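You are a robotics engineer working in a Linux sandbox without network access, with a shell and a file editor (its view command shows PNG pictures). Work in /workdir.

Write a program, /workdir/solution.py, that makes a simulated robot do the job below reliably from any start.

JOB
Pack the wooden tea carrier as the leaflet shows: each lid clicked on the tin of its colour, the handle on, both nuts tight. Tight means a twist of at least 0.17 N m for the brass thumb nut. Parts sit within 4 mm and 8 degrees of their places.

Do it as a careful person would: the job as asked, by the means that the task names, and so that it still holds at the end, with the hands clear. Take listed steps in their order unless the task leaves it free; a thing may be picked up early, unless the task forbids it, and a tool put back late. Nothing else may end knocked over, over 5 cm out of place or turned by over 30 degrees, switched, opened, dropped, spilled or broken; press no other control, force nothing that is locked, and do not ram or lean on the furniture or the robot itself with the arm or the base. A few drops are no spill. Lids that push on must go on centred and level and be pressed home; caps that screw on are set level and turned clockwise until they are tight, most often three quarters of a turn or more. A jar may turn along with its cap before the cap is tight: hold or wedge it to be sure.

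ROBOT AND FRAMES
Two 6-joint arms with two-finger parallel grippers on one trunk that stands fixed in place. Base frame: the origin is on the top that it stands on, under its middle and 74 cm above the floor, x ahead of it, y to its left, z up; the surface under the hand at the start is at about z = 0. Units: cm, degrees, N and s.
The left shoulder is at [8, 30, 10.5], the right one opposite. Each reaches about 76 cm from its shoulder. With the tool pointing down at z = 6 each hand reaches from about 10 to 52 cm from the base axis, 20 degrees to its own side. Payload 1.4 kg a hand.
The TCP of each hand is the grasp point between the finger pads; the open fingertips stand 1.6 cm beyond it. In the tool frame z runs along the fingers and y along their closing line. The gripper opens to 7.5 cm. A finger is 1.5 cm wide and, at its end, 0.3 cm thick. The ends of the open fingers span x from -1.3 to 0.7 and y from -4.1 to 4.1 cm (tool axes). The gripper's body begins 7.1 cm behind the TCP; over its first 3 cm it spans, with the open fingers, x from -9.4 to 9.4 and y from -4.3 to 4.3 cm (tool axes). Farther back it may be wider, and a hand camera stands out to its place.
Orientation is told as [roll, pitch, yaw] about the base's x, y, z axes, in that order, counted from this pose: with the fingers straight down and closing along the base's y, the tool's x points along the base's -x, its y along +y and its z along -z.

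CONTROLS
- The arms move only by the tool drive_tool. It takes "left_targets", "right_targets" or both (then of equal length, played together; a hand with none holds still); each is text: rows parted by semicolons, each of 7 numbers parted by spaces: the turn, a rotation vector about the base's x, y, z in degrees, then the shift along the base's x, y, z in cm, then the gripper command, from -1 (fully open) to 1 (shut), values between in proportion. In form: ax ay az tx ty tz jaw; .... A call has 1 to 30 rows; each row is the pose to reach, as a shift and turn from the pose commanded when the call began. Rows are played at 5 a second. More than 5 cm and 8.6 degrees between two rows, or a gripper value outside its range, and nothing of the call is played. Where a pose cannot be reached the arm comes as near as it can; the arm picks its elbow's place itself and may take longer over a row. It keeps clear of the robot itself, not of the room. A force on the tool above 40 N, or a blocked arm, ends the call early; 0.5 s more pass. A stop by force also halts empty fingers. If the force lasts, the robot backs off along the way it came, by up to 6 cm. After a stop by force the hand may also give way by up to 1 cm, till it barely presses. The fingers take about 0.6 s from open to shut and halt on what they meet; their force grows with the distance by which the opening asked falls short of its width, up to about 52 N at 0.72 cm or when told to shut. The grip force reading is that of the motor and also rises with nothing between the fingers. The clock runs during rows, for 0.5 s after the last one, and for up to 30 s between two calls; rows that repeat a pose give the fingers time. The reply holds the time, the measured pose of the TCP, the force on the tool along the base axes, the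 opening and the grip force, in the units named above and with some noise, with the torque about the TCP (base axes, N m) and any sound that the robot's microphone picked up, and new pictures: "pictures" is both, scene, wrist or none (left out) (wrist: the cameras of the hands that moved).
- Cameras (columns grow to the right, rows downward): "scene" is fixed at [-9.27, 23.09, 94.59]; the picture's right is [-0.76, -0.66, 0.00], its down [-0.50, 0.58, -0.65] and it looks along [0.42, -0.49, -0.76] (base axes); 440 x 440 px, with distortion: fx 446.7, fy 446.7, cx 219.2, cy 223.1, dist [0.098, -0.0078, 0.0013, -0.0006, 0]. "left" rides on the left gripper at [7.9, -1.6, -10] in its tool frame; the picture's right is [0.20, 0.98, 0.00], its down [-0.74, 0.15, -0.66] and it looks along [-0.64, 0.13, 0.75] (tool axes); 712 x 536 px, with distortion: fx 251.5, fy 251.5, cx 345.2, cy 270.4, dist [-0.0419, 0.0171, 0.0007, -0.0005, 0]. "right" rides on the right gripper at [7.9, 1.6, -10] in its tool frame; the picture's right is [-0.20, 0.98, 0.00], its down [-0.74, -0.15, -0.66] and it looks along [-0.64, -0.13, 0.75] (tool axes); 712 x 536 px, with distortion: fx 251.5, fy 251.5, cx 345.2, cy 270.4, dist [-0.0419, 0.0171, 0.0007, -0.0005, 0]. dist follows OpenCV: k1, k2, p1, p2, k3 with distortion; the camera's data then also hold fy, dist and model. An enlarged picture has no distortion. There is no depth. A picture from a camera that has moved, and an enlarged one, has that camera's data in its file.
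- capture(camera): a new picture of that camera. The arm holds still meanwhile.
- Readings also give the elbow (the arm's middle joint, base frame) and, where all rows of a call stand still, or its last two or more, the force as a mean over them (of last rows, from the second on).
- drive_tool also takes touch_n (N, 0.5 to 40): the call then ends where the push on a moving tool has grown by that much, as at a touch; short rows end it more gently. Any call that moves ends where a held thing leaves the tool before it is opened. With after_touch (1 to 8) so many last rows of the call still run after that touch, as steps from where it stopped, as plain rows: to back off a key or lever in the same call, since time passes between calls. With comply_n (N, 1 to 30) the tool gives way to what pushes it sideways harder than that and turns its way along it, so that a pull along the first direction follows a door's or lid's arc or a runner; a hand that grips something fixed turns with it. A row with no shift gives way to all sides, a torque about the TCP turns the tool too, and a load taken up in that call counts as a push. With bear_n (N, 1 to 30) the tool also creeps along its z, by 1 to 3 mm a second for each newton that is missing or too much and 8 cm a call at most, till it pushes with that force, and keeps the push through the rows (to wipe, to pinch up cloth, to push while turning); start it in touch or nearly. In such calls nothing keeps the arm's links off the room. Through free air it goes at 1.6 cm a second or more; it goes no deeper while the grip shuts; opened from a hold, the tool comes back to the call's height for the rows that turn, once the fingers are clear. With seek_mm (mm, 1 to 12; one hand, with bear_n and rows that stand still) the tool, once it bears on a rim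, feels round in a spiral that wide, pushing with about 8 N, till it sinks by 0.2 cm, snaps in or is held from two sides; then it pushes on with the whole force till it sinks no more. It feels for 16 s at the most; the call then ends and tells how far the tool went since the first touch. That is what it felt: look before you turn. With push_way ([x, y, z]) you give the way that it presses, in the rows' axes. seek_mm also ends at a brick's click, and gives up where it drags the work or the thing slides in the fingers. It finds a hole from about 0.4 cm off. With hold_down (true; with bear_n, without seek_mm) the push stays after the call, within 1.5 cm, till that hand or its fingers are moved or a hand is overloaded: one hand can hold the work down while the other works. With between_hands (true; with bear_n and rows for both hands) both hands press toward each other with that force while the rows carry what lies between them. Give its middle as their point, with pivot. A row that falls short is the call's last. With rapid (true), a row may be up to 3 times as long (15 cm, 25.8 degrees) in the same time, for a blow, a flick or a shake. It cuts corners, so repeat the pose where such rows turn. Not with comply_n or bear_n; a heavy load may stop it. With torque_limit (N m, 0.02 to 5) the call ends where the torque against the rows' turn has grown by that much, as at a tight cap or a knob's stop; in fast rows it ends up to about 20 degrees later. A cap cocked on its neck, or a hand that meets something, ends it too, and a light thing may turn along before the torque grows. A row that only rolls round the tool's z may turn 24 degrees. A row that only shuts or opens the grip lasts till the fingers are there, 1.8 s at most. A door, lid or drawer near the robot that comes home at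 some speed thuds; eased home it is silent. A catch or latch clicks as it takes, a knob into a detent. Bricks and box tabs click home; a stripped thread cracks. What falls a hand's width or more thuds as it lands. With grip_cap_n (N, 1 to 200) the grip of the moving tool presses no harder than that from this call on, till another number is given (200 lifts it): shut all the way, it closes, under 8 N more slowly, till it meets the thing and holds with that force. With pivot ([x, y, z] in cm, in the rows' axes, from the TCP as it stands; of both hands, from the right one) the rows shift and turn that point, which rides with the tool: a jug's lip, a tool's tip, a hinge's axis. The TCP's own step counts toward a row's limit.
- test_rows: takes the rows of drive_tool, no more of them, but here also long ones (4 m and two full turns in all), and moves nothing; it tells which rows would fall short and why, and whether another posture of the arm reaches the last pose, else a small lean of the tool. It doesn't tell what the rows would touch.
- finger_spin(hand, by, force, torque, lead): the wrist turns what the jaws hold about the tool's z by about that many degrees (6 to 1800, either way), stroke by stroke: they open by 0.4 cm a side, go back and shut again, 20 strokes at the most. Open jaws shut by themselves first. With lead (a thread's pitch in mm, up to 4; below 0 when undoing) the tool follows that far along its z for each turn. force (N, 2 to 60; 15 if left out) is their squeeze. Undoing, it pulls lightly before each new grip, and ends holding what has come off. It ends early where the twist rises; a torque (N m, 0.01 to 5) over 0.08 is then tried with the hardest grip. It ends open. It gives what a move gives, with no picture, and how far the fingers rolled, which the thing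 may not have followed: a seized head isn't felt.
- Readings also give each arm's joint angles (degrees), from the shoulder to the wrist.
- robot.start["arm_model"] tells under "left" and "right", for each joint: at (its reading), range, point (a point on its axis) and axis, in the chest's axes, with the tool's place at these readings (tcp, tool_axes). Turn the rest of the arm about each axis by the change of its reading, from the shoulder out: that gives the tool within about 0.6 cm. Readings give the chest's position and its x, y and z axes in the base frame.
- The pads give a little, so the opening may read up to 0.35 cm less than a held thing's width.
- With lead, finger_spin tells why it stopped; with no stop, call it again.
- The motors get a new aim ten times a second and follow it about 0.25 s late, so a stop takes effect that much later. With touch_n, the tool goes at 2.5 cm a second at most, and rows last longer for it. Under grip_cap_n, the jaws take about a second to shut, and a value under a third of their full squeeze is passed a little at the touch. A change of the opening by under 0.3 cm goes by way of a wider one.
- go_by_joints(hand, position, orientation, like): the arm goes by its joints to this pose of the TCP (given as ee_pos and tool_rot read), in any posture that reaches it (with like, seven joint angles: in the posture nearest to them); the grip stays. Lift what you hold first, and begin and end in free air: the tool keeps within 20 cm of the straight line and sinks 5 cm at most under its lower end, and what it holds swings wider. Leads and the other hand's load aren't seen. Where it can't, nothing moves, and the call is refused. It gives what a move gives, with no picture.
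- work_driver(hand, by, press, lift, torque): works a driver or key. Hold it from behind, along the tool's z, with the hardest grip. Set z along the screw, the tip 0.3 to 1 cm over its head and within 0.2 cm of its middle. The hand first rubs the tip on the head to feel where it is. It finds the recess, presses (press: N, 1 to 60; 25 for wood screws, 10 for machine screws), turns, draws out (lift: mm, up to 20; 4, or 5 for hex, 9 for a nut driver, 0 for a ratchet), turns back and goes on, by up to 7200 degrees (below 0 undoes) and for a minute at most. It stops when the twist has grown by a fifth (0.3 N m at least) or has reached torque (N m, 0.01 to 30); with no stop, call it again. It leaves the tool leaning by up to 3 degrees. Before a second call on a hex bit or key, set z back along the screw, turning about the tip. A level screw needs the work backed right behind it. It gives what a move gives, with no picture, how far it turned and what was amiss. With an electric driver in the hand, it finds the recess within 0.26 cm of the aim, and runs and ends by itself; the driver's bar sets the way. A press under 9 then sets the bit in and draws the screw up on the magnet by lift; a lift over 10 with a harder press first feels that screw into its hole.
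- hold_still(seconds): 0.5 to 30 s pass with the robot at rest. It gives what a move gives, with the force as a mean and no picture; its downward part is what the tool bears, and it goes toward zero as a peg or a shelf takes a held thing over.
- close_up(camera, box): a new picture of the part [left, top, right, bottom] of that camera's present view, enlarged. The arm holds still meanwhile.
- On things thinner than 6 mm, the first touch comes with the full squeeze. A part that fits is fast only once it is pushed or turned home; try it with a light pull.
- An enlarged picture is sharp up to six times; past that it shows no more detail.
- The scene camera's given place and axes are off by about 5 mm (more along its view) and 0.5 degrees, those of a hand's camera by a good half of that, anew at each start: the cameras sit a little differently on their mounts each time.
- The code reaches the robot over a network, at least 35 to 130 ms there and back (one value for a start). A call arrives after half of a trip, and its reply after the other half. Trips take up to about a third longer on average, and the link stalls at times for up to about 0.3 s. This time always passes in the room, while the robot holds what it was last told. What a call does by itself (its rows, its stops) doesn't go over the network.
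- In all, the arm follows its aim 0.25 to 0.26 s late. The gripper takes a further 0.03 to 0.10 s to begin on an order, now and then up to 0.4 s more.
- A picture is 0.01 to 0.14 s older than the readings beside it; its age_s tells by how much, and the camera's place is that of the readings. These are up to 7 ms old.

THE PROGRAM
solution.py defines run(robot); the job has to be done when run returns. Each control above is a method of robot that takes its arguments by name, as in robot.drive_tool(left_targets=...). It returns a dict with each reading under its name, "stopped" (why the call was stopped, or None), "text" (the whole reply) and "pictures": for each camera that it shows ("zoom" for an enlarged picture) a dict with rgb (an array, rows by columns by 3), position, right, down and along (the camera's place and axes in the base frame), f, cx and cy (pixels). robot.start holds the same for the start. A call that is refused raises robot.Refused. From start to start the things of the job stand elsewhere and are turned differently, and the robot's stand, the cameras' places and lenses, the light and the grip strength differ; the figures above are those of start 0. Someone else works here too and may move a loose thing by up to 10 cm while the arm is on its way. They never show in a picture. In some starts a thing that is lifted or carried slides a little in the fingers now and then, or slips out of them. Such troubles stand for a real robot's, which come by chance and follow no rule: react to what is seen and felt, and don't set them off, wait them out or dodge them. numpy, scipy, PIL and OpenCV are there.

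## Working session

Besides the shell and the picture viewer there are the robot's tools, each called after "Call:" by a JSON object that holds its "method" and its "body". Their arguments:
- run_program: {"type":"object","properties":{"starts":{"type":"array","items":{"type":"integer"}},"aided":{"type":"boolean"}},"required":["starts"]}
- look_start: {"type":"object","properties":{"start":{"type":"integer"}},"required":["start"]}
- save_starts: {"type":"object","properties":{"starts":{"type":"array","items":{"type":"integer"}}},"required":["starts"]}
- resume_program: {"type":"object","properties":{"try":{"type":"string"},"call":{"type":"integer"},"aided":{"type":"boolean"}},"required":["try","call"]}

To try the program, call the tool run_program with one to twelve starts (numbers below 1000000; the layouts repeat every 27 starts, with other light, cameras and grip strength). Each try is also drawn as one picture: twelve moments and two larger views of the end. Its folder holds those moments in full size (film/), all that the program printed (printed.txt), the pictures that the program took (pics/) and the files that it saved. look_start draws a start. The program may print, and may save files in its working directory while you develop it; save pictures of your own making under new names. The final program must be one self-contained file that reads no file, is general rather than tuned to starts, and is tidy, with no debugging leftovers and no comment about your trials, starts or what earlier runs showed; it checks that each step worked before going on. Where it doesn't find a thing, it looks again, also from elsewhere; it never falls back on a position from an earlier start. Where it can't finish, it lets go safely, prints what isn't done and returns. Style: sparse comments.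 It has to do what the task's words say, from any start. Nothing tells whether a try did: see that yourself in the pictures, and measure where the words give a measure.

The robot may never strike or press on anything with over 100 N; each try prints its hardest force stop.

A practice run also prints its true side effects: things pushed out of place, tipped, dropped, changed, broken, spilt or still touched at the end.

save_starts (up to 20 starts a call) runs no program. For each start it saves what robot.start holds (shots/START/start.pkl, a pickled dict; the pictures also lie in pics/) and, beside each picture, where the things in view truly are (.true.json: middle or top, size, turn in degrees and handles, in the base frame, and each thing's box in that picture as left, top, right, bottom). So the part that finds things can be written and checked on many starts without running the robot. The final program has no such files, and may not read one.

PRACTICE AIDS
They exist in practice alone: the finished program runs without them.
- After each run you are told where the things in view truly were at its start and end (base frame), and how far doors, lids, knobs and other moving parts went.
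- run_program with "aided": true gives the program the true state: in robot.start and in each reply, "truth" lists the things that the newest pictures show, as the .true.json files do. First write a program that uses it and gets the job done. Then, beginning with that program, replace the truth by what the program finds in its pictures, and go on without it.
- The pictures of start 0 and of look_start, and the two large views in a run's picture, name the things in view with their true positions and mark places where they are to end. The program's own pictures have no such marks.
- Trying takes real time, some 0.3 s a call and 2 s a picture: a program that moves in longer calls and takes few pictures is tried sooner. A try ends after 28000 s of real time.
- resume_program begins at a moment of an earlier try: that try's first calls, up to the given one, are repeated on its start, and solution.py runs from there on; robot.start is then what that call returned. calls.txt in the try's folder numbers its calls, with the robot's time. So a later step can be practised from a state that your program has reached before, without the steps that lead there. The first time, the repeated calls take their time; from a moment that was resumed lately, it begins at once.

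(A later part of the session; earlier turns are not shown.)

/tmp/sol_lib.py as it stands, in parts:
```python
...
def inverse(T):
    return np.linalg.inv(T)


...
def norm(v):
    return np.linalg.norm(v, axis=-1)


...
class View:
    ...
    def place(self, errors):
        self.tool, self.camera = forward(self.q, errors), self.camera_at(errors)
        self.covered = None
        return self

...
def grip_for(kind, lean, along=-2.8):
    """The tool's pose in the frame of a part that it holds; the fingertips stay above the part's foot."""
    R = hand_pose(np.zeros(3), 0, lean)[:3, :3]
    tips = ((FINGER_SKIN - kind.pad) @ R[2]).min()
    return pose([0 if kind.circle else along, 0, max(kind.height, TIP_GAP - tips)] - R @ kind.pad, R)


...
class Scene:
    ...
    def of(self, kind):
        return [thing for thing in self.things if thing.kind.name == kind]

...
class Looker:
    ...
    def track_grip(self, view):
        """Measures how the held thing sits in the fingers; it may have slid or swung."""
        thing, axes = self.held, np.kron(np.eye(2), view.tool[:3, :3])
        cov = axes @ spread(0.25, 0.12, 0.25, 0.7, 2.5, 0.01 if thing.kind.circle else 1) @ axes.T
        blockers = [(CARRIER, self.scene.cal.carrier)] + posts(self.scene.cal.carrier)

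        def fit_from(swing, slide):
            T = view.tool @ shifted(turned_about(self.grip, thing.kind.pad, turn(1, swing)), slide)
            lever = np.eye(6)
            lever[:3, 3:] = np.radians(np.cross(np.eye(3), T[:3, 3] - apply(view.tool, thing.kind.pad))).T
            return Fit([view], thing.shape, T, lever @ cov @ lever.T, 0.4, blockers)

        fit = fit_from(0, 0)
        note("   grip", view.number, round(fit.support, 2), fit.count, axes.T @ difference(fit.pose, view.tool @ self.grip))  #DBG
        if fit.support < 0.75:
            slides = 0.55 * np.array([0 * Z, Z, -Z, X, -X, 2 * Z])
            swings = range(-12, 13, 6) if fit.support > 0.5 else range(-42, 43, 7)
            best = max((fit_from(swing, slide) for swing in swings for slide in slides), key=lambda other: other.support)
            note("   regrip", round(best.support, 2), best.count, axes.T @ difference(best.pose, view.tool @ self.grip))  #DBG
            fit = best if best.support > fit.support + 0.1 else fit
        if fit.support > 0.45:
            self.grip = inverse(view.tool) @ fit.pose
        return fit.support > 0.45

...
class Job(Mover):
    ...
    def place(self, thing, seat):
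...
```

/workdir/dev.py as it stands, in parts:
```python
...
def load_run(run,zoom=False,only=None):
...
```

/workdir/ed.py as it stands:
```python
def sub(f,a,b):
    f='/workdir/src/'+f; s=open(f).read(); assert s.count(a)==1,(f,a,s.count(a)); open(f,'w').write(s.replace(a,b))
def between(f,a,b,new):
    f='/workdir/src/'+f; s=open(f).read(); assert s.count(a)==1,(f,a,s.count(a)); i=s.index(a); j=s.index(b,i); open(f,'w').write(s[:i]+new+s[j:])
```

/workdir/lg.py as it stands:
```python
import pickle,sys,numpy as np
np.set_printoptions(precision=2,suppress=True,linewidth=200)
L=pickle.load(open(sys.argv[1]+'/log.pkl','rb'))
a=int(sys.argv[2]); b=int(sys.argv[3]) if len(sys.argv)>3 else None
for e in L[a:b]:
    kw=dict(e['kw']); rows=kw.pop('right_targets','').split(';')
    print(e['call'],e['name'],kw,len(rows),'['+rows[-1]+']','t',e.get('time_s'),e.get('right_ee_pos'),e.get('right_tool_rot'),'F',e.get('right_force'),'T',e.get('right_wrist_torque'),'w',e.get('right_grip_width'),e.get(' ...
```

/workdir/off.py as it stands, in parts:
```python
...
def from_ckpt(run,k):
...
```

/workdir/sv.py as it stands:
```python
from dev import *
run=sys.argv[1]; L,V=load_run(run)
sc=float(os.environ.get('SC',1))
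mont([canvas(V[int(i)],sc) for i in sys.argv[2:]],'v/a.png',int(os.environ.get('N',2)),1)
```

Call:
{"method": "run_program", "body": {"starts": [88,89,90,91,92,94]}}

```text
start 88: the program ran to its end; ended at 1443 s after 736 calls; force stops 0; side effects: none; picture: runs/027_start88/film.png
truly, at the start (base frame, cm): wooden tea carrier middle [26.9, -28.8, 6.5], turned -88.0 degrees; tea glass middle [38.0, -57.2, 3.8], turned -92.0 degrees; tea glass middle [48.4, -19.0, 3.8], turned 63.0 degrees; tea glass middle [39.9, -27.6, 3.8], turned 165.0 degrees; tea glass middle [29.3, -3.7, 3.8], turned 73.0 degrees; tea glass middle [47.8, -27.8, 3.8], turned 2.0 degrees; tea glass middle [56.4, -30.2, 3.8], turned 59.0 degrees; red tin middle [21.0, -60.9, 2.9], turned 92.0 degrees; blue tin middle [9.2, -57.7, 2.9], turned 174.0 degrees; green tin middle [47.5, -36.0, 2.9], turned 21.0 degrees; yellow tin middle [27.5, -68.8, 2.9], turned 32.0 degrees; tea infuser middle [52.3, -9.8, 3.9], turned 159.0 degrees; wooden handle bar middle [32.8, -9.6, 0.7], turned -1.0 degrees; red lid middle [28.9, -55.2, 0.6], turned -168.0 degrees; blue lid middle [53.2, -49.0, 0.6], turned 72.0 degrees; green lid middle [54.1, -68.1, 0.6], turned 128.0 degrees
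truly, at the end (base frame, cm): wooden tea carrier middle [27.1, -28.7, 6.5], turned -89.0 degrees; tea glass middle [31.1, -28.7, 4.6], turned -45.0 degrees; tea glass middle [30.9, -22.3, 4.6], turned -108.0 degrees; tea glass middle [23.0, -28.8, 4.6], turned -179.0 degrees; tea glass middle [22.9, -22.6, 4.6], turned 74.0 degrees; tea glass middle [22.8, -16.3, 4.6], turned 109.0 degrees; tea glass middle [30.9, -16.2, 4.6], turned -112.0 degrees; red tin middle [23.2, -35.0, 3.7], turned -109.0 degrees; blue tin middle [31.4, -34.7, 3.7], turned -12.0 degrees; green tin middle [23.2, -41.2, 3.7], turned -61.0 degrees; yellow tin middle [31.5, -41.0, 3.7], turned -11.0 degrees; tea infuser middle [27.0, -25.6, 4.7], turned 8.0 degrees; wooden handle bar middle [27.1, -28.7, 11.4], turned -89.0 degrees; red lid middle [23.2, -35.0, 6.4], turned -128.0 degrees; blue lid middle [31.4, -34.7, 6.4], turned -77.0 degrees; green lid middle [23.2, -41.2, 6.4], turned 107.0 degrees
the carrier is packed
calls 737 shots 151 cpu 200

start 89: the program ran to its end; ended at 1504 s after 747 calls; force stops 0; side effects: none; picture: runs/027_start89/film.png
truly, at the start (base frame, cm): wooden tea carrier middle [22.0, -22.3, 6.5], turned -90.0 degrees; tea glass middle [41.4, -7.2, 3.8], turned -79.0 degrees; tea glass middle [38.2, -24.0, 3.8], turned 4.0 degrees; tea glass middle [43.6, -31.6, 3.8], turned -105.0 degrees; tea glass middle [55.0, -5.7, 3.8], turned -128.0 degrees; tea glass middle [44.2, -16.3, 3.8], turned -89.0 degrees; tea glass middle [52.7, -19.2, 3.8], turned -152.0 degrees; red tin middle [9.8, -46.7, 2.9], turned -161.0 degrees; blue tin middle [43.4, -43.3, 2.9], turned 112.0 degrees; green tin middle [35.1, -57.6, 2.9], turned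 86.0 degrees; yellow tin middle [45.2, -52.8, 2.9], turned 170.0 degrees; tea infuser middle [32.5, -25.0, 3.9], turned -178.0 degrees; wooden handle bar middle [33.2, -0.4, 0.7], turned -6.0 degrees; red lid middle [48.9, -61.5, 0.6], turned -28.0 degrees; blue lid middle [35.3, -37.2, 0.6], turned -7.0 degrees; green lid middle [11.1, -58.6, 0.6], turned -57.0 degrees
truly, at the end (base frame, cm): wooden tea carrier middle [23.7, -22.7, 6.5], turned -85.0 degrees; tea glass middle [18.4, -10.8, 4.6], turned -6.0 degrees; tea glass middle [19.8, -23.1, 4.6], turned -5.0 degrees; tea glass middle [19.0, -16.9, 4.6], turned -55.0 degrees; tea glass middle [26.6, -10.1, 4.6], turned -57.0 degrees; tea glass middle [27.8, -22.4, 4.6], turned -84.0 degrees; tea glass middle [27.1, -16.3, 4.6], turned -132.0 degrees; red tin middle [20.3, -29.3, 3.7], turned 25.0 degrees; blue tin middle [28.4, -28.6, 3.7], turned -152.0 degrees; green tin middle [20.9, -35.4, 3.7], turned 47.0 degrees; yellow tin middle [29.0, -34.7, 3.7], turned 108.0 degrees; tea infuser middle [23.3, -19.6, 4.7], turned 149.0 degrees; wooden handle bar middle [23.7, -22.8, 11.4], turned 95.0 degrees; red lid middle [20.3, -29.3, 6.4], turned -59.0 degrees; blue lid middle [28.4, -28.6, 6.4], turned -9.0 degrees; green lid middle [20.9, -35.4, 6.4], turned -59.0 degrees
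the carrier is packed
calls 748 shots 155 cpu 201

start 90: the program ran to its end; ended at 1457 s after 713 calls; force stops 0; side effects: none; picture: runs/027_start90/film.png
truly, at the start (base frame, cm): wooden tea carrier middle [29.0, -30.5, 6.5], turned -90.0 degrees; tea glass middle [45.3, -19.0, 3.8], turned -156.0 degrees; tea glass middle [46.3, -26.6, 3.8], turned -13.0 degrees; tea glass middle [36.6, -54.9, 3.8], turned 161.0 degrees; tea glass middle [44.5, -34.3, 3.8], turned 53.0 degrees; tea glass middle [25.4, -9.4, 3.8], turned 29.0 degrees; tea glass middle [47.8, -55.9, 3.8], turned 110.0 degrees; red tin middle [53.5, -40.3, 2.9], turned 164.0 degrees; blue tin middle [15.1, -47.4, 2.9], turned -115.0 degrees; green tin middle [27.1, -63.3, 2.9], turned -145.0 degrees; yellow tin middle [11.1, -60.3, 2.9], turned 78.0 degrees; tea infuser middle [58.7, -28.5, 3.9], turned -179.0 degrees; wooden handle bar middle [49.3, -8.3, 0.7], turned -7.0 degrees; red lid middle [51.3, -48.1, 0.6], turned 179.0 degrees; blue lid middle [49.6, -71.8, 0.6], turned -45.0 degrees; green lid middle [25.4, -54.2, 0.6], turned 47.0 degrees
truly, at the end (base frame, cm): wooden tea carrier middle [29.0, -30.5, 6.5], turned -91.0 degrees; tea glass middle [33.2, -30.7, 4.6], turned 128.0 degrees; tea glass middle [25.0, -18.1, 4.6], turned 144.0 degrees; tea glass middle [25.1, -24.2, 4.6], turned -124.0 degrees; tea glass middle [33.2, -18.2, 4.6], turned 121.0 degrees; tea glass middle [25.0, -30.6, 4.6], turned -8.0 degrees; tea glass middle [33.2, -24.5, 4.6], turned 80.0 degrees; red tin middle [24.9, -36.8, 3.7], turned 103.0 degrees; blue tin middle [33.0, -36.8, 3.7], turned 27.0 degrees; green tin middle [24.8, -42.9, 3.7], turned 177.0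 degrees; yellow tin middle [33.0, -43.0, 3.7], turned 108.0 degrees; tea infuser middle [29.0, -27.4, 4.7], turned 45.0 degrees; wooden handle bar middle [28.9, -30.5, 11.4], turned 89.0 degrees; red lid middle [24.9, -36.8, 6.4], turned 141.0 degrees; blue lid middle [33.0, -36.8, 6.4], turned 82.0 degrees; green lid middle [24.8, -42.9, 6.4], turned -14.0 degrees
the glass isn't where it was
the carrier is packed
calls 714 shots 161 cpu 244

start 91: the program ran to its end; ended at 1524 s after 757 calls; force stops 0; side effects: none; picture: runs/027_start91/film.png
truly, at the start (base frame, cm): wooden tea carrier middle [24.2, -20.4, 6.5], turned -97.0 degrees; tea glass middle [58.6, 2.2, 3.8], turned 154.0 degrees; tea glass middle [40.6, -13.4, 3.8], turned -167.0 degrees; tea glass middle [57.0, -43.7, 3.8], turned 95.0 degrees; tea glass middle [51.3, -3.2, 3.8], turned 82.0 degrees; tea glass middle [47.8, -33.2, 3.8], turned 102.0 degrees; tea glass middle [50.1, -17.7, 3.8], turned -84.0 degrees; red tin middle [54.2, -58.3, 2.9], turned -70.0 degrees; blue tin middle [21.9, -47.8, 2.9], turned -78.0 degrees; green tin middle [30.4, -50.2, 2.9], turned 116.0 degrees; yellow tin middle [46.5, -50.5, 2.9], turned 148.0 degrees; tea infuser middle [31.2, -57.5, 3.9], turned -139.0 degrees; wooden handle bar middle [33.5, 0.0, 0.7], turned 0.0 degrees; red lid middle [47.4, -40.8, 0.6], turned -20.0 degrees; blue lid middle [19.9, -62.4, 0.6], turned -91.0 degrees; green lid middle [54.0, -25.3, 0.6], turned -77.0 degrees
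truly, at the end (base frame, cm): wooden tea carrier middle [24.2, -20.7, 6.5], turned -97.0 degrees; tea glass middle [21.5, -7.8, 4.6], turned -120.0 degrees; tea glass middle [29.6, -8.7, 4.6], turned -114.0 degrees; tea glass middle [28.9, -14.9, 4.6], turned -123.0 degrees; tea glass middle [28.3, -21.2, 4.6], turned 31.0 degrees; tea glass middle [20.2, -20.1, 4.6], turned 163.0 degrees; tea glass middle [20.9, -14.0, 4.6], turned 30.0 degrees; red tin middle [19.4, -26.4, 3.7], turned 22.0 degrees; blue tin middle [27.5, -27.3, 3.7], turned 59.0 degrees; green tin middle [18.8, -32.5, 3.7], turned -167.0 degrees; yellow tin middle [26.9, -33.5, 3.7], turned 180.0 degrees; tea infuser middle [24.5, -17.6, 4.7], turned -120.0 degrees; wooden handle bar middle [24.3, -20.7, 11.4], turned 83.0 degrees; red lid middle [19.4, -26.4, 6.4], turned 78.0 degrees; blue lid middle [27.5, -27.3, 6.4], turned -7.0 degrees; green lid middle [18.8, -32.5, 6.4], turned -106.0 degrees
the glass isn't where it was
the glass isn't seen in the fingers
the glass slipped out
the carrier is packed
calls 758 shots 164 cpu 250

start 92: the program ran to its end; ended at 1471 s after 721 calls; force stops 0; side effects: none; picture: runs/027_start92/film.png
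truly, at the start (base frame, cm): wooden tea carrier middle [25.0, -31.0, 6.5], turned -85.0 degrees; tea glass middle [57.9, -32.4, 3.8], turned 166.0 degrees; tea glass middle [55.9, -45.6, 3.8], turned -72.0 degrees; tea glass middle [50.4, -33.4, 3.8], turned 172.0 degrees; tea glass middle [55.8, -17.2, 3.8], turned -159.0 degrees; tea glass middle [58.5, -61.0, 3.8], turned 33.0 degrees; tea glass middle [42.0, -47.3, 3.8], turned -157.0 degrees; red tin middle [16.4, -59.9, 2.9], turned -139.0 degrees; blue tin middle [40.6, -35.8, 2.9], turned 103.0 degrees; green tin middle [48.9, -71.6, 2.9], turned -42.0 degrees; yellow tin middle [25.5, -58.2, 2.9], turned 160.0 degrees; tea infuser middle [50.6, -27.2, 3.9], turned -54.0 degrees; wooden handle bar middle [33.6, -8.7, 0.7], turned 9.0 degrees; red lid middle [45.0, -55.7, 0.6], turned -126.0 degrees; blue lid middle [36.2, -57.7, 0.6], turned -75.0 degrees; green lid middle [34.7, -67.5, 0.6], turned -24.0 degrees
truly, at the end (base frame, cm): wooden tea carrier middle [24.9, -30.8, 6.5], turned -85.0 degrees; tea glass middle [29.1, -30.5, 4.6], turned 148.0 degrees; tea glass middle [28.5, -24.3, 4.6], turned -105.0 degrees; tea glass middle [20.4, -24.9, 4.6], turned -139.0 degrees; tea glass middle [19.8, -18.7, 4.6], turned 175.0 degrees; tea glass middle [27.9, -18.0, 4.6], turned 98.0 degrees; tea glass middle [20.9, -31.1, 4.6], turned -115.0 degrees; red tin middle [21.5, -37.2, 3.7], turned 28.0 degrees; blue tin middle [29.5, -36.5, 3.7], turned -155.0 degrees; green tin middle [21.9, -43.4, 3.7], turned -82.0 degrees; yellow tin middle [30.1, -42.7, 3.7], turned 172.0 degrees; tea infuser middle [24.5, -27.6, 4.7], turned -140.0 degrees; wooden handle bar middle [24.9, -30.7, 11.4], turned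 -85.0 degrees; red lid middle [21.5, -37.2, 6.4], turned -137.0 degrees; blue lid middle [29.5, -36.5, 6.4], turned 58.0 degrees; green lid middle [21.9, -43.4, 6.4], turned -124.0 degrees
the carrier is packed
calls 722 shots 150 cpu 205

start 94: the program ran to its end; ended at 1464 s after 754 calls; force stops 0; side effects: none; picture: runs/027_start94/film.png
truly, at the start (base frame, cm): wooden tea carrier middle [25.1, -30.5, 6.5], turned -77.0 degrees; tea glass middle [58.5, -17.7, 3.8], turned -140.0 degrees; tea glass middle [41.1, -16.6, 3.8], turned 91.0 degrees; tea glass middle [43.1, -58.2, 3.8], turned 86.0 degrees; tea glass middle [30.6, -4.5, 3.8], turned -12.0 degrees; tea glass middle [53.2, -33.6, 3.8], turned -30.0 degrees; tea glass middle [49.3, -10.3, 3.8], turned 36.0 degrees; red tin middle [58.6, -44.0, 2.9], turned -96.0 degrees; blue tin middle [23.8, -56.4, 2.9], turned 73.0 degrees; green tin middle [32.9, -55.2, 2.9], turned -90.0 degrees; yellow tin middle [14.5, -53.1, 2.9], turned 41.0 degrees; tea infuser middle [56.0, -52.7, 3.9], turned 33.0 degrees; wooden handle bar middle [31.8, -10.4, 0.7], turned -2.0 degrees; red lid middle [49.1, -46.2, 0.6], turned -114.0 degrees; blue lid middle [31.3, -65.8, 0.6], turned 145.0 degrees; green lid middle [50.7, -69.3, 0.6], turned -29.0 degrees
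truly, at the end (base frame, cm): wooden tea carrier middle [25.5, -30.6, 6.5], turned -78.0 degrees; tea glass middle [26.9, -17.7, 4.6], turned -92.0 degrees; tea glass middle [21.4, -31.4, 4.6], turned -41.0 degrees; tea glass middle [18.9, -19.4, 4.6], turned 135.0 degrees; tea glass middle [20.3, -25.4, 4.6], turned 7.0 degrees; tea glass middle [28.1, -23.7, 4.6], turned 109.0 degrees; tea glass middle [29.4, -29.8, 4.6], turned 78.0 degrees; red tin middle [22.7, -37.5, 3.7], turned -130.0 degrees; blue tin middle [30.7, -35.9, 3.7], turned -133.0 degrees; green tin middle [24.1, -43.7, 3.7], turned -123.0 degrees; yellow tin middle [32.1, -41.8, 3.7], turned 68.0 degrees; tea infuser middle [24.7, -27.5, 4.7], turned 60.0 degrees; wooden handle bar middle [25.4, -30.5, 11.4], turned -78.0 degrees; red lid middle [22.7, -37.5, 6.4], turned -133.0 degrees; blue lid middle [30.7, -35.9, 6.4], turned -91.0 degrees; green lid middle [24.1, -43.7, 6.4], turned -62.0 degrees
the carrier is packed
calls 755 shots 159 cpu 205
```

```bash
cd /workdir; ls runs/027_start91; grep -n -B14 -A12 "isn't seen in the fingers" runs/027_start91/notes.txt | cut -c1-200; grep -n -A22 "MISHAP the glass slipped" runs/027_start91/notes.txt | grep -v peak | cut -c1-160; for s in 88 89 90 91 92 94; do echo $s $(grep -c "heard: snap" runs/027_start$s/notes.txt) $(grep -B1 "stroke" runs/027_start$s/notes.txt | grep -c twist) $(grep -E "stroke" runs/027_start$s/notes.txt | awk '$2>5.6{print $2}') $(grep -c "leant" runs/027_start$s/notes.txt); done
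```

```text
calls.txt
ckpt.pkl
film
film.png
log.pkl
notes.txt
pics
printed.txt
solution.py
398-      near red tin 0.8
399-         end #47 -1 0.04
400-      near nut 0.8
401-      settle [ 0.    0.02 -0.28] 0.4
402-      settle [0.02 0.   0.05] 0.3
403-   shut 4.45 15.8 [0.07 0.06 0.09 0.27 0.2  0.09]
404-put glass cost 0.51 q [ 51.  -5. 119.  53.  69. -61.] [ 51.  -5.  99.  73.  69. -61.]
405-   cross gap 1.86
406-   grip #48 0.22 29 [-0.02  0.05  0.13 -0.1  -0.32  0.  ]
407-   regrip 0.42 46 [ 2.63  0.1  -1.51 -0.32 27.84 -0.08]
408-   carrier #48 0.86 250 [-0.05  0.05  0.02  0.18  0.04  0.19] [0.04 0.03 0.04 0.1  0.09 0.17]
409-put glass cost 0.51 q [ 51.  -5. 119.  53.  69. -61.] [ 51.  -5.  99.  73.  69. -61.]
410-   grip #49 0.26 33 [-0.    0.   -0.14 -0.25  1.08 -0.  ]
411-   regrip 0.44 39 [ -5.12   0.06   0.44  -0.04 -42.35   0.02]
412:MISHAP the glass isn't seen in the fingers
413-set down 0 [0. 0. 0.] 200 0.0
414-put glass cost 0.0 q [-85. -10. 125.  39.  91.  -1.] [-84. -10. 104.  60.  91.  -0.]
415-   cross gap 2.05
416-   grip #50 0.24 29 [-0.05  0.02 -0.11 -0.19  0.58 -0.  ]
417-   regrip 0.39 57 [ 1.77  0.27  0.22 -0.72 15.39 -0.09]
418-   carrier #50 0.0 0 [-0.  0. -0.  0. -0.  0.] [0.32 0.32 0.2  0.47 0.33 0.44]
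419-put glass cost 0.0 q [-85. -10. 125.  39.  91.  -1.] [-84. -10. 104.  60.  91.  -0.]
420-   grip #51 0.34 42 [ 0.47  0.12 -0.08 -0.34  5.17 -0.  ]
421-   regrip 0.56 53 [ 3.15  0.05 -2.99 -0.21 33.4  -0.07]
422-   >> call 164 drive_tool t 335.2 [8.08, -59.54, 9.95] [0.8, 1.9, -1.7] | stopped in row 3 (right hand): TOUCH
423-   >> call 165 drive_tool t 337.0 [8.09, -59.86, 9.89] [0.9, -1.7, 0.1] | stopped in row 6 (right hand): TOUCH
424-   >> call 166 drive_tool t 338.6 [8.18, -59.62, 9.14] [-0.8, -0.6, -0.5] | stopped in row 6 (right hand): the held thing left the tool; the commanded pose is now the measured one
426:MISHAP the glass slipped out
427-CHECKPOINT 6 call 169 done 4
428-   cross gap 3.0
429-   cross gap 3.0
430-   cross gap 3.0
88 4 2 5.98 5.61 6.0 0
89 4 2 5.78 5.94 5.94 0
90 4 2 5.9 5.91 0
91 4 2 5.76 6.02 5.94 0
92 4 3 5.69 6.32 6.42 5.61 5.92 0
94 4 2 5.69 5.91 5.95 0
```

View /workdir/runs/027_start91/film.png

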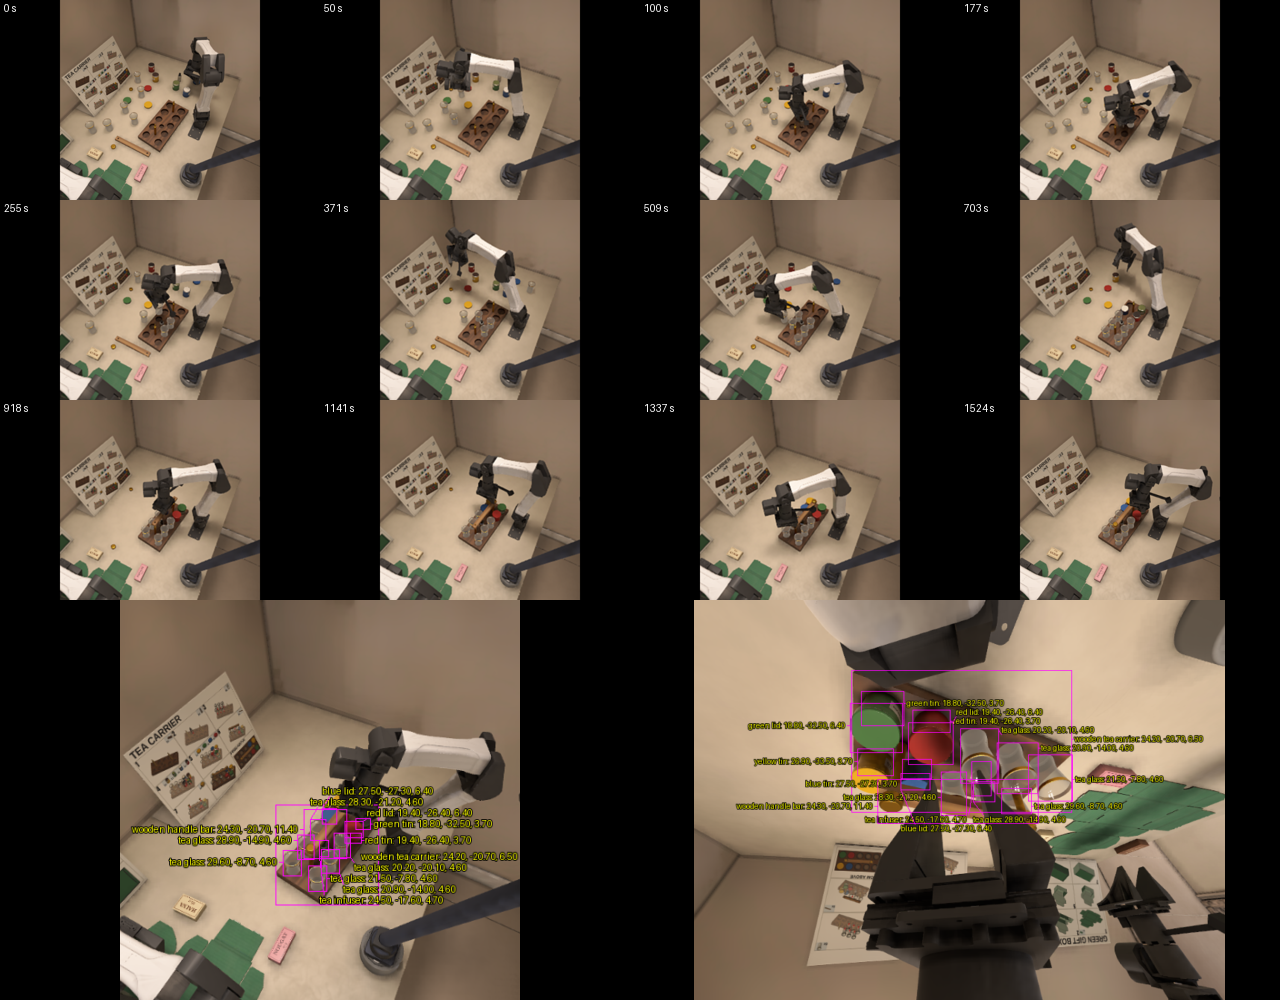

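```bash
cd /workdir && python3 sv.py runs/027_start91 47 48 50 51; grep -n -B8 "shut 4.45 15.8 \[0.07 0.06 0.09" runs/027_start91/notes.txt | head -3;  sed -n 380,397p runs/027_start91/notes.txt | cut -c1-200; python3 lg.py runs/027_start91 148 168 | cut -c1-220; grep -E "pull|stroke|twist" runs/027_start92/notes.txt | cut -c1-130 | head -24
```

```text
395-   locate #47 glass 0.82 [-0.04 -0.07  0.    0.    0.    0.  ] vote 0
396-         end #47 1 1.47
397-         end #47 -1 0.34
   lower 0.35 [ 0.03 -0.01  0.45] [-0.7  0.   1.1]
   lower 0.05 [-0.04 -0.01  0.11] [2.4 1.9 1.5]
   grip #44 0.88 75 [ 0.03  0.   -0.01 -0.11 -0.08 -0.  ]
   carrier #44 0.85 444 [ 0.09 -0.    0.05  0.02 -0.18 -0.07] [0.01 0.01 0.01 0.05 0.08 0.09]
   inserted [-0.1   0.04  0.09] 0.4
   carrier #45 0.93 534 [ 0.07  0.02  0.02  0.01 -0.09 -0.02] [0.01 0.01 0.02 0.1  0.07 0.07]
   seated #45 0.93 130 [-0.08  0.01  0.02  0.11  0.76 -0.  ]
CHECKPOINT 5 call 145 done 4
fetch glass picks [ inf  inf  inf  inf 0.39 0.06 0.   0.   0.    inf 0.93] puts [0.13 0.68 1.25 1.88 2.53 4.36 5.86 6.34 6.83 1.05 2.08] 24 0.06
pick glass [ 56.5  -43.39] cost 0.39 q [-15.  47.  51.  56.  91.  -1.] [-15.  45.  35.  68.  91.  -0.]
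   cross gap 3.0
   locate #46 glass 0.91 [ 0.1  -0.05  0.    0.    0.   -0.  ] vote 0
         end #46 1 1.4
         end #46 -1 0.32
      near red tin 0.8
   locate #47 glass 0.82 [-0.04 -0.07  0.    0.    0.    0.  ] vote 0
         end #47 1 1.47
         end #47 -1 0.34
148 drive_tool {} 7 [2.132 6.817 0.034 -0.008 -0.066 -5.896 -0.653] t 279.0 [56.96, -43.79, 11.12] [-1.6, -25.5, -14.2] F [0.2, -0.2, 0.6] T [-0.01, 0.01, -0.01] w 6.17 0.0 
149 capture {'camera': 'right'} 1 [] t None None None F None T None w None None 
150 drive_tool {'touch_n': 10} 7 [0.238 -0.019 0.122 0.103 -0.116 -3.512 -0.653] t 281.8 [57.06, -43.93, 7.59] [-1.6, -25.2, -14.3] F [-0.3, 0.9, 0.4] T [0.0, 0.0, -0.03] w 6.17 0.2 
151 drive_tool {} 1 [0.001 -0.000 -0.000 0.002 0.023 -0.283 -0.653] t 282.5 [57.04, -43.91, 7.26] [-1.5, -25.2, -14.3] F [6.0, -1.7, 1.2] T [0.0, 0.06, -0.01] w 6.17 0.0 
152 drive_tool {'grip_cap_n': 20} 1 [0.000 0.000 0.000 0.000 0.000 0.000 1.000] t 284.6 [57.13, -43.85, 7.39] [-1.1, -25.2, -14.2] F [2.2, -0.8, 0.0] T [0.01, 0.02, 0.01] w 4.45 15.8 
153 drive_tool {} 22 [-2.430 -2.084 42.566 -14.076 18.593 19.358 1.000] t 290.4 [43.0, -25.35, 26.52] [-3.7, -26.8, 29.4] F [-1.9, -0.4, -3.2] T [-0.01, -0.03, -0.07] w 4.45 16.3 
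154 drive_tool {} 22 [-1.790 3.392 86.024 -21.514 18.224 -9.826 1.000] t 295.3 [21.5, -7.11, 16.8] [-1.1, -24.1, 114.3] F [-1.1, -1.4, -2.2] T [-0.03, 0.02, -0.04] w 4.45 16.7 
155 capture {'camera': 'right'} 1 [] t None None None F None T None w None None 
156 drive_tool {} 7 [0.385 -0.028 0.199 -0.042 0.099 -5.418 1.000] t 301.6 [21.4, -6.74, 11.57] [-1.7, -25.6, 114.8] F [0.8, 1.3, 4.2] T [-0.07, 0.06, -0.04] w 4.45 16.0 
157 capture {'camera': 'right'} 1 [] t None None None F None T None w None None 
158 drive_tool {} 29 [1.261 -5.758 -92.227 5.396 -26.896 16.205 1.000] t 313.2 [26.77, -33.92, 27.59] [-6.5, -27.7, 25.1] F [-0.1, 1.8, 0.0] T [0.0, -0.03, 0.04] w 4.45 16.1 
159 drive_tool {} 28 [6.012 0.032 -106.377 -18.455 -24.942 -10.398 1.000] t 319.4 [8.48, -58.68, 17.18] [-1.6, -24.9, -83.7] F [0.0, -1.9, 1.0] T [0.04, -0.02, -0.05] w 4.45 15.8 
160 capture {'camera': 'right'} 1 [] t None None None F None T None w None None 
161 drive_tool {} 8 [-0.951 -0.055 -0.312 -0.240 0.006 -6.880 1.000] t 326.1 [8.17, -58.67, 10.36] [-1.7, -25.9, -84.1] F [0.0, -0.2, 0.2] T [0.01, 0.0, -0.01] w 4.45 16.1 
162 capture {'camera': 'right'} 1 [] t None None None F None T None w None None 
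163 drive_tool {} 14 [-33.253 -2.819 0.494 0.027 -0.197 -0.970 1.000] t 334.0 [8.17, -59.42, 9.91] [-3.7, -60.9, -82.2] F [-1.6, 1.7, 0.4] T [-0.1, -0.04, 0.03] w 4.41 16.7 
164 drive_tool {'touch_n': 6} 8 [1.659 -0.083 -0.015 0.006 0.531 -2.020 1.000] t 335.2 [8.08, -59.54, 9.95] [-3.7, -61.2, -82.3] F [0.8, 1.9, -1.7] T [-0.08, 0.03, -0.01] w 4.41 16.1 stopped in row 3 (right hand): the fo
165 drive_tool {'touch_n': 6} 9 [1.956 -0.044 0.085 0.096 0.651 -2.060 1.000] t 337.0 [8.09, -59.86, 9.89] [-4.3, -63.0, -82.0] F [0.9, -1.7, 0.1] T [-0.03, 0.04, -0.01] w 4.41 15.9 stopped in row 6 (right hand): the for
166 drive_tool {'touch_n': 6} 9 [3.778 -0.079 0.316 0.086 0.971 -2.000 1.000] t 338.6 [8.18, -59.62, 9.14] [-4.3, -62.0, -81.7] F [-0.8, -0.6, -0.5] T [-0.03, 0.0, 0.05] w 3.19 0.1 stopped in row 6 (right hand): the held
167 drive_tool {'touch_n': 6} 7 [2.788 -0.213 0.011 -0.004 0.731 -1.250 1.000] t 340.5 [8.26, -59.63, 9.07] [-3.2, -62.5, -82.4] F [2.0, -0.5, 2.2] T [0.14, 0.02, -0.02] w 1.41 9.8 stopped in row 7 (right hand): the forc
   pull 0.47 0.13 [ -3.1  -1.6 -13.6]
   stroke 0.62 [ 0.05 -0.    0.89] [2.9 0.4 1.6] [0.02 0.08 0.03] 2.41
   stroke 1.26 [ 0.01 -0.02  0.82] [ 3.  -0.7  2.9] [-0.06  0.29  0.06] 2.37
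   stroke 1.89 [-0.01 -0.11  0.87] [0.9 0.1 1.1] [ 0.04 -0.21  0.04] 2.4
   stroke 2.52 [-0.02 -0.03  0.88] [-0.1 -1.   0.8] [ 0.03 -0.2   0.02] 2.38
   stroke 3.16 [ 0.01 -0.17  0.88] [-0.3  0.8  1.4] [-0.1  -0.13  0.05] 2.34
   stroke 3.79 [-0.02 -0.05  0.91] [0.  0.4 0. ] [ 0.03 -0.2   0.01] 2.39
   stroke 4.42 [ 0.01 -0.11  0.86] [-1.5 -1.3 -0.9] [ 0.02 -0.17 -0.02] 2.39
   stroke 5.06 [ 0.05 -0.06  0.84] [-1.6 -0.1 -1.8] [ 0.04 -0.19  0.02] 2.37
   stroke 5.69 [ 0.05 -0.12  0.86] [-1.8 -0.4 -3.9] [ 0.05 -0.25 -0.03] 2.36
      twist -43.0 [-0.01  0.02  0.13] [-2.4  0.6  0. ]
      twist -36.0 [-0.07 -0.04  0.21] [-1.9  0.4  0. ]
      twist -34.0 [-0.08 -0.14  0.25] [-1.4  0.7 -0.2]
      twist -31.0 [0.09 0.21 0.21] [-0.1 -1.   0.1]
      twist -28.0 [0.08 0.18 0.17] [-1.  -1.4  0.8]
      twist -26.0 [0.04 0.11 0.14] [0.6 0.9 2.1]
      twist -20.0 [-0.05 -0.03  0.22] [-0.2  1.1  0.4]
      twist -18.0 [-0.06  0.01  0.32] [-0.3  1.4  0.2]
      twist -16.0 [0.05 0.05 0.34] [-0.6  0.4 -0.4]
      twist -13.0 [0.01 0.11 0.26] [1.2 0.6 2.5]
      twist -11.0 [0.11 0.16 0.34] [-0.4 -1.1 -0.7]
      twist -9.0 [0.06 0.11 0.3 ] [2.2 0.6 1.6]
      twist -6.0 [-0.02  0.02  0.32] [0.4 1.7 1.6]
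      twist -4.0 [0.1  0.17 0.35] [1.1 1.1 1.5]
```

View /workdir/v/a.png

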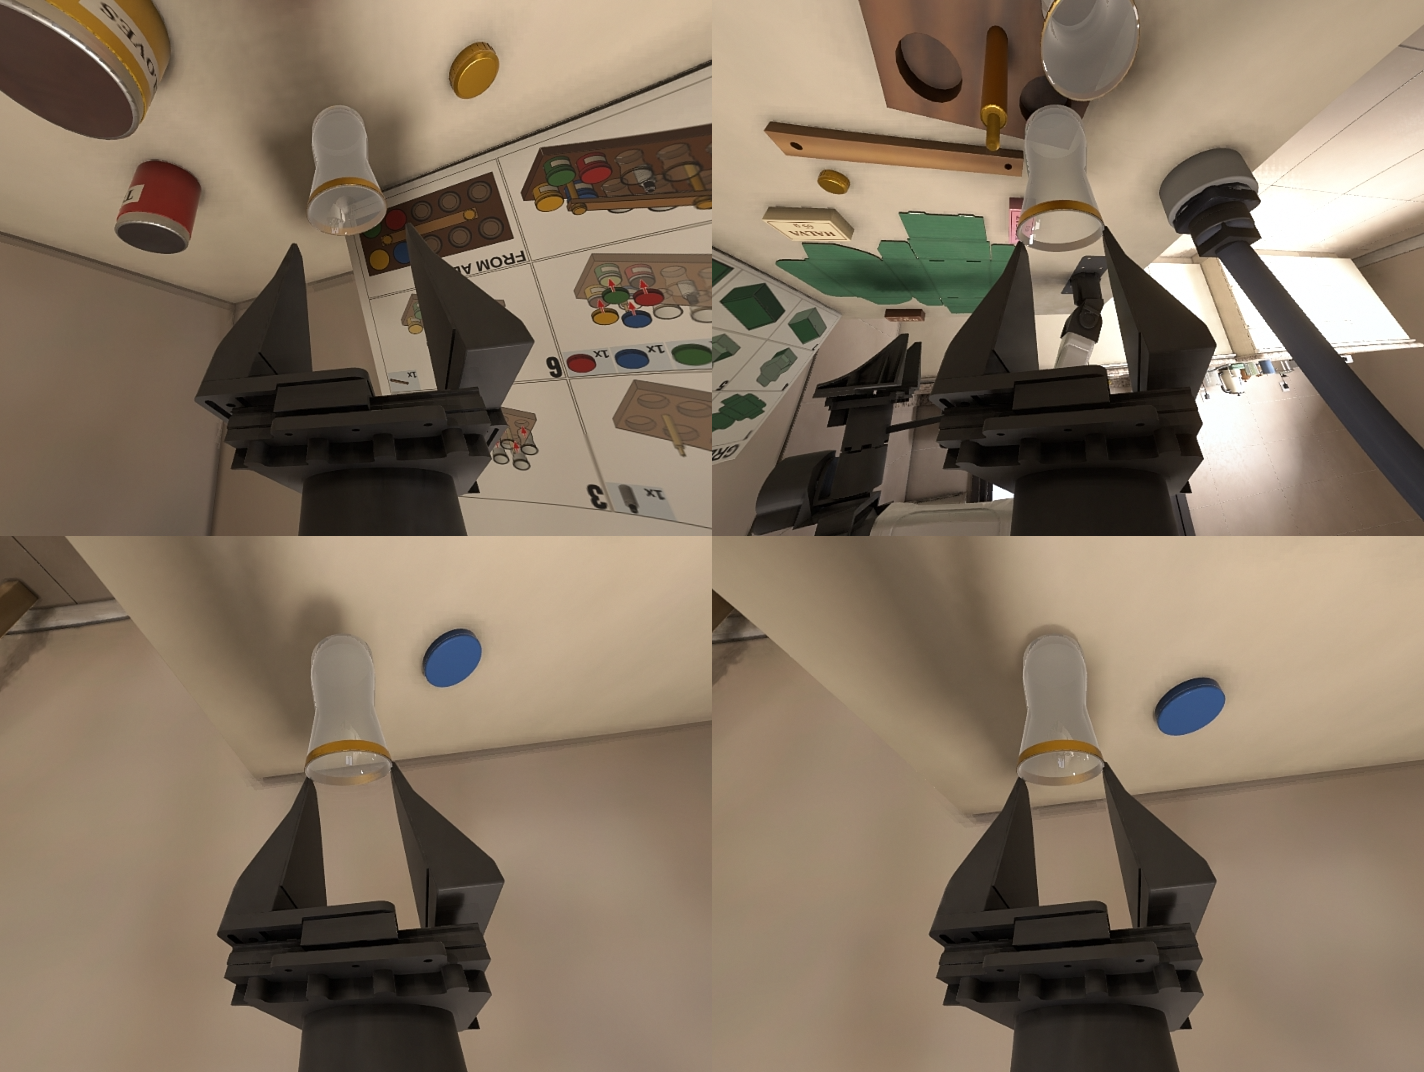

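```bash
cd /workdir && cat > t41.py <<'E'
from off import *
import sol_lib
run='runs/027_start91'
job=from_ckpt(run,5); sc=job.scene
L,V=load_run(run,only={48,49,50,51})
th=min([t for t in sc.of('glass') if t.place is not None],key=lambda t:norm(t.place[:2,3]-[56.5,-43.4]))
job.held=th
sol_lib.note=lambda *a: print(*a)
for i in (48,49,50,51):
    v=V[i].place(sc.cal.errors); v.number=i
    job.grip=inverse(grip_for(th.kind,24)); t=time.time(); print(job.track_grip(v),round(time.time()-t,1))
E
python3 - <<'E'
from ed import *
sub('i_job.py','''            slides = 0.55 * np.array([0 * Z, Z, -Z, X, -X, 2 * Z])
''','''            slides = 0.55 * np.array([0 * Z, Z, -Z, X, -X, 2 * Z])
            if fit.support < 0.5:
                slides = [0.55 * np.array([x, 0, z]) for x in (-1.5, 0, 1.5) for z in range(-1, 5)]
''')
E
python3 t41.py
```

```text
   grip 48 0.24 31 [-0.042  0.058  0.052  0.064  1.549 -0.   ]
   regrip 0.71 112 [ 1.643  0.153  1.565 -1.34   4.983 -0.081]
True 7.4
   grip 49 0.31 39 [-0.194  0.006 -0.077 -0.005 -1.038  0.   ]
   regrip 0.69 99 [ 1.992  0.235  1.383 -1.712  9.709 -0.209]
True 8.9
   grip 50 0.23 29 [-0.13   0.003  0.014 -0.001 -0.426 -0.   ]
   regrip 0.74 124 [ 2.004  0.257  1.355 -2.386  9.092 -0.146]
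True 8.0
   grip 51 0.38 46 [ 0.545  0.141 -0.024 -0.283  5.047  0.001]
   regrip 0.77 127 [ 1.988  0.259  1.344 -2.444  8.81  -0.149]
True 7.1
```

```bash
cd /workdir && python3 - <<'E'
from ed import *
between('i_job.py','''            slides = 0.55 * np.array([0 * Z''','''            swings =''','''            slides = [0.55 * np.array([x, 0, z]) for x in (-1.5, 0, 1.5) for z in range(-1, 5)]
''')
E
grep -E "pull|stroke|twist" runs/027_start92/notes.txt | cut -c1-130 | sed -n 24,70p; for s in 88 89 90 91 94; do echo == $s; grep -E "twist" runs/027_start$s/notes.txt | awk '{gsub(/[\[\]]/," "); printf "%s:%s ",$2,$5}'; echo; done; grep -c regrip runs/027*/notes.txt
```

```text
      twist -4.0 [0.1  0.17 0.35] [1.1 1.1 1.5]
      twist -1.0 [0.14 0.1  0.25] [-1.2 -0.4 -0.2]
      twist 2.0 [0.06 0.09 0.22] [1.8 1.3 3.1]
      twist 4.0 [-0.15  0.03  0.31] [2.1 2.7 5.3]
      twist 6.0 [0.12 0.   0.16] [-1.   0.4 -0.5]
      twist 9.0 [-0.01  0.01  0.15] [3.  2.1 2.8]
      twist 11.0 [0.05 0.03 0.26] [0.8 0.7 4.8]
      twist 15.0 [0.05 0.03 0.09] [1.1 0.8 1.4]
      twist 26.0 [-0.03 -0.01 -0.02] [0.8 0.6 0. ]
   stroke 6.32 [ 0.54 -1.68  0.7 ] [3.1 0.4 2.3] [ 0.    0.02 -0.02] 0.0
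      twist -99.0 [-0.03  0.03  0.24] [-0.4 -1.7  0.1]
      twist -96.0 [-0.11  0.21  0.3 ] [0.7 0.6 2. ]
      twist -93.0 [-0.18  0.16  0.24] [-1.8 -0.5 -0.5]
      twist -90.0 [-0.01  0.    0.22] [-1.3  0.2  0.2]
      twist -87.0 [-0.01  0.09  0.16] [-0.5 -0.5  0.5]
      twist -84.0 [0.04 0.01 0.28] [-0.8 -1.2  0.2]
      twist -81.0 [-0.1   0.04  0.27] [-1.6 -0.2 -0.5]
      twist -78.0 [-0.1   0.04  0.27] [-1.3 -1.  -0.6]
      twist -75.0 [-0.02  0.1   0.24] [-0.6 -2.5  0.2]
      twist -73.0 [-0.04  0.02  0.28] [-1.9 -1.5  0.2]
      twist -70.0 [-0.04  0.04  0.33] [-2.1 -2.4 -1. ]
      twist -68.0 [-0.05  0.12  0.37] [-0.1 -1.6 -0.5]
   stroke 6.42 [-0.35 -0.18  0.94] [-0.1 -1.6 -0.5] [-0.05  0.12  0.37] 2.38
   pull 0.49 0.09 [ -3.1   3.  -11. ]
   stroke 0.62 [0.03 0.05 0.91] [ 2.3 -0.6  2.5] [0.08 0.19 0.03] 2.41
   stroke 1.25 [-0.03 -0.03  0.92] [ 2.1 -0.8 -1.4] [-0.01  0.05  0.07] 2.42
   stroke 1.87 [-0.04  0.01  0.95] [ 1.1 -1.1 -0.7] [ 0.   -0.02  0.03] 2.36
   stroke 2.49 [ 0.   -0.01  0.89] [ 1.8 -1.2  1.1] [-0.09  0.01  0.11] 2.38
   stroke 3.12 [-0.04 -0.05  0.94] [ 1.2 -2.   0.5] [0.07 0.15 0.02] 2.36
   stroke 3.74 [-0.1  -0.09  0.9 ] [ 1.5 -0.8  0.7] [0.04 0.16 0.01] 2.41
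   stroke 4.36 [-0.02  0.01  0.89] [ 0.3 -1.6  0.8] [-0.03 -0.03  0.07] 2.43
   stroke 4.98 [-0.02 -0.04  0.89] [ 3.4 -2.2  2.3] [0.14 0.19 0.04] 2.36
   stroke 5.61 [-0.09 -0.06  0.83] [1.  0.2 0.9] [-0.04  0.02  0.03] 2.34
      twist -17.0 [0.16 0.09 0.04] [ 0.8 -1.   1.2]
      twist -11.0 [-0.17  0.01  0.14] [-1.6  3.   0.5]
      twist -7.0 [-0.1  -0.01  0.23] [-1.   2.9 -0.2]
      twist -5.0 [ 0.01 -0.04  0.3 ] [-1.5  0.7 -0.2]
      twist -2.0 [ 0.07 -0.05  0.31] [-0.9  1.2 -0.2]
      twist -0.0 [-0.02 -0.05  0.38] [-1.2  1.5  0.2]
   stroke 5.92 [-0.07 -0.05  0.84] [-1.2  1.5  0.2] [-0.02 -0.05  0.38] 2.37
== 88
-14.0:0.16 -12.0:0.18 -10.0:0.28 -7.0:0.31 -5.0:0.3 -3.0:0.26 0.0:0.24 3.0:0.22 5.0:0.25 8.0:0.3 10.0:0.23 13.0:0.22 15.0:0.21 17.0:0.32 19.0:0.41 -12.0:0.14 -7.0:0.26 -5.0:0.26 -3.0:0.33 -1.0:0.33 3.0:0.28 5.0:0.22 8.0:0.26 10.0:0.23 12.0:0.25 15.0:0.28 18.0:0.2 20.0:0.29 22.0:0.31 24.0:0.41 
== 89
-78.0:0.12 -71.0:0.18 -69.0:0.17 -66.0:0.22 -63.0:0.2 -62.0:0.27 -59.0:0.36 -56.0:0.29 -53.0:0.28 -51.0:0.32 -48.0:0.39 -14.0:0.11 -8.0:0.19 -6.0:0.28 -4.0:0.28 -1.0:0.3 1.0:0.3 4.0:0.31 6.0:0.3 8.0:0.37 
== 90
14.0:0.18 16.0:0.23 18.0:0.3 21.0:0.33 23.0:0.37 19.0:0.19 21.0:0.24 23.0:0.34 26.0:0.36 28.0:0.38 
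== 91
-70.0:0.1 -64.0:0.18 -62.0:0.22 -59.0:0.2 -57.0:0.29 -55.0:0.29 -53.0:0.34 -50.0:0.35 -48.0:0.36 -45.0:0.34 -42.0:0.23 -39.0:0.29 -37.0:0.25 -34.0:0.26 -32.0:0.22 -30.0:0.23 -27.0:0.2 -25.0:0.25 -23.0:0.33 -21.0:0.4 22.0:0.13 33.0:0.19 34.0:0.28 37.0:0.33 39.0:0.33 41.0:0.42 
== 94
-38.0:0.19 -35.0:0.19 -33.0:0.26 -31.0:0.33 -29.0:0.38 -14.0:0.17 -12.0:0.16 -10.0:0.23 -7.0:0.25 -5.0:0.3 -2.0:0.26 -0.0:0.26 3.0:0.25 5.0:0.22 8.0:0.2 10.0:0.25 12.0:0.32 14.0:0.42 
runs/027_start88/notes.txt:1
runs/027_start89/notes.txt:0
runs/027_start90/notes.txt:3
runs/027_start91/notes.txt:6
runs/027_start92/notes.txt:0
runs/027_start94/notes.txt:2
```

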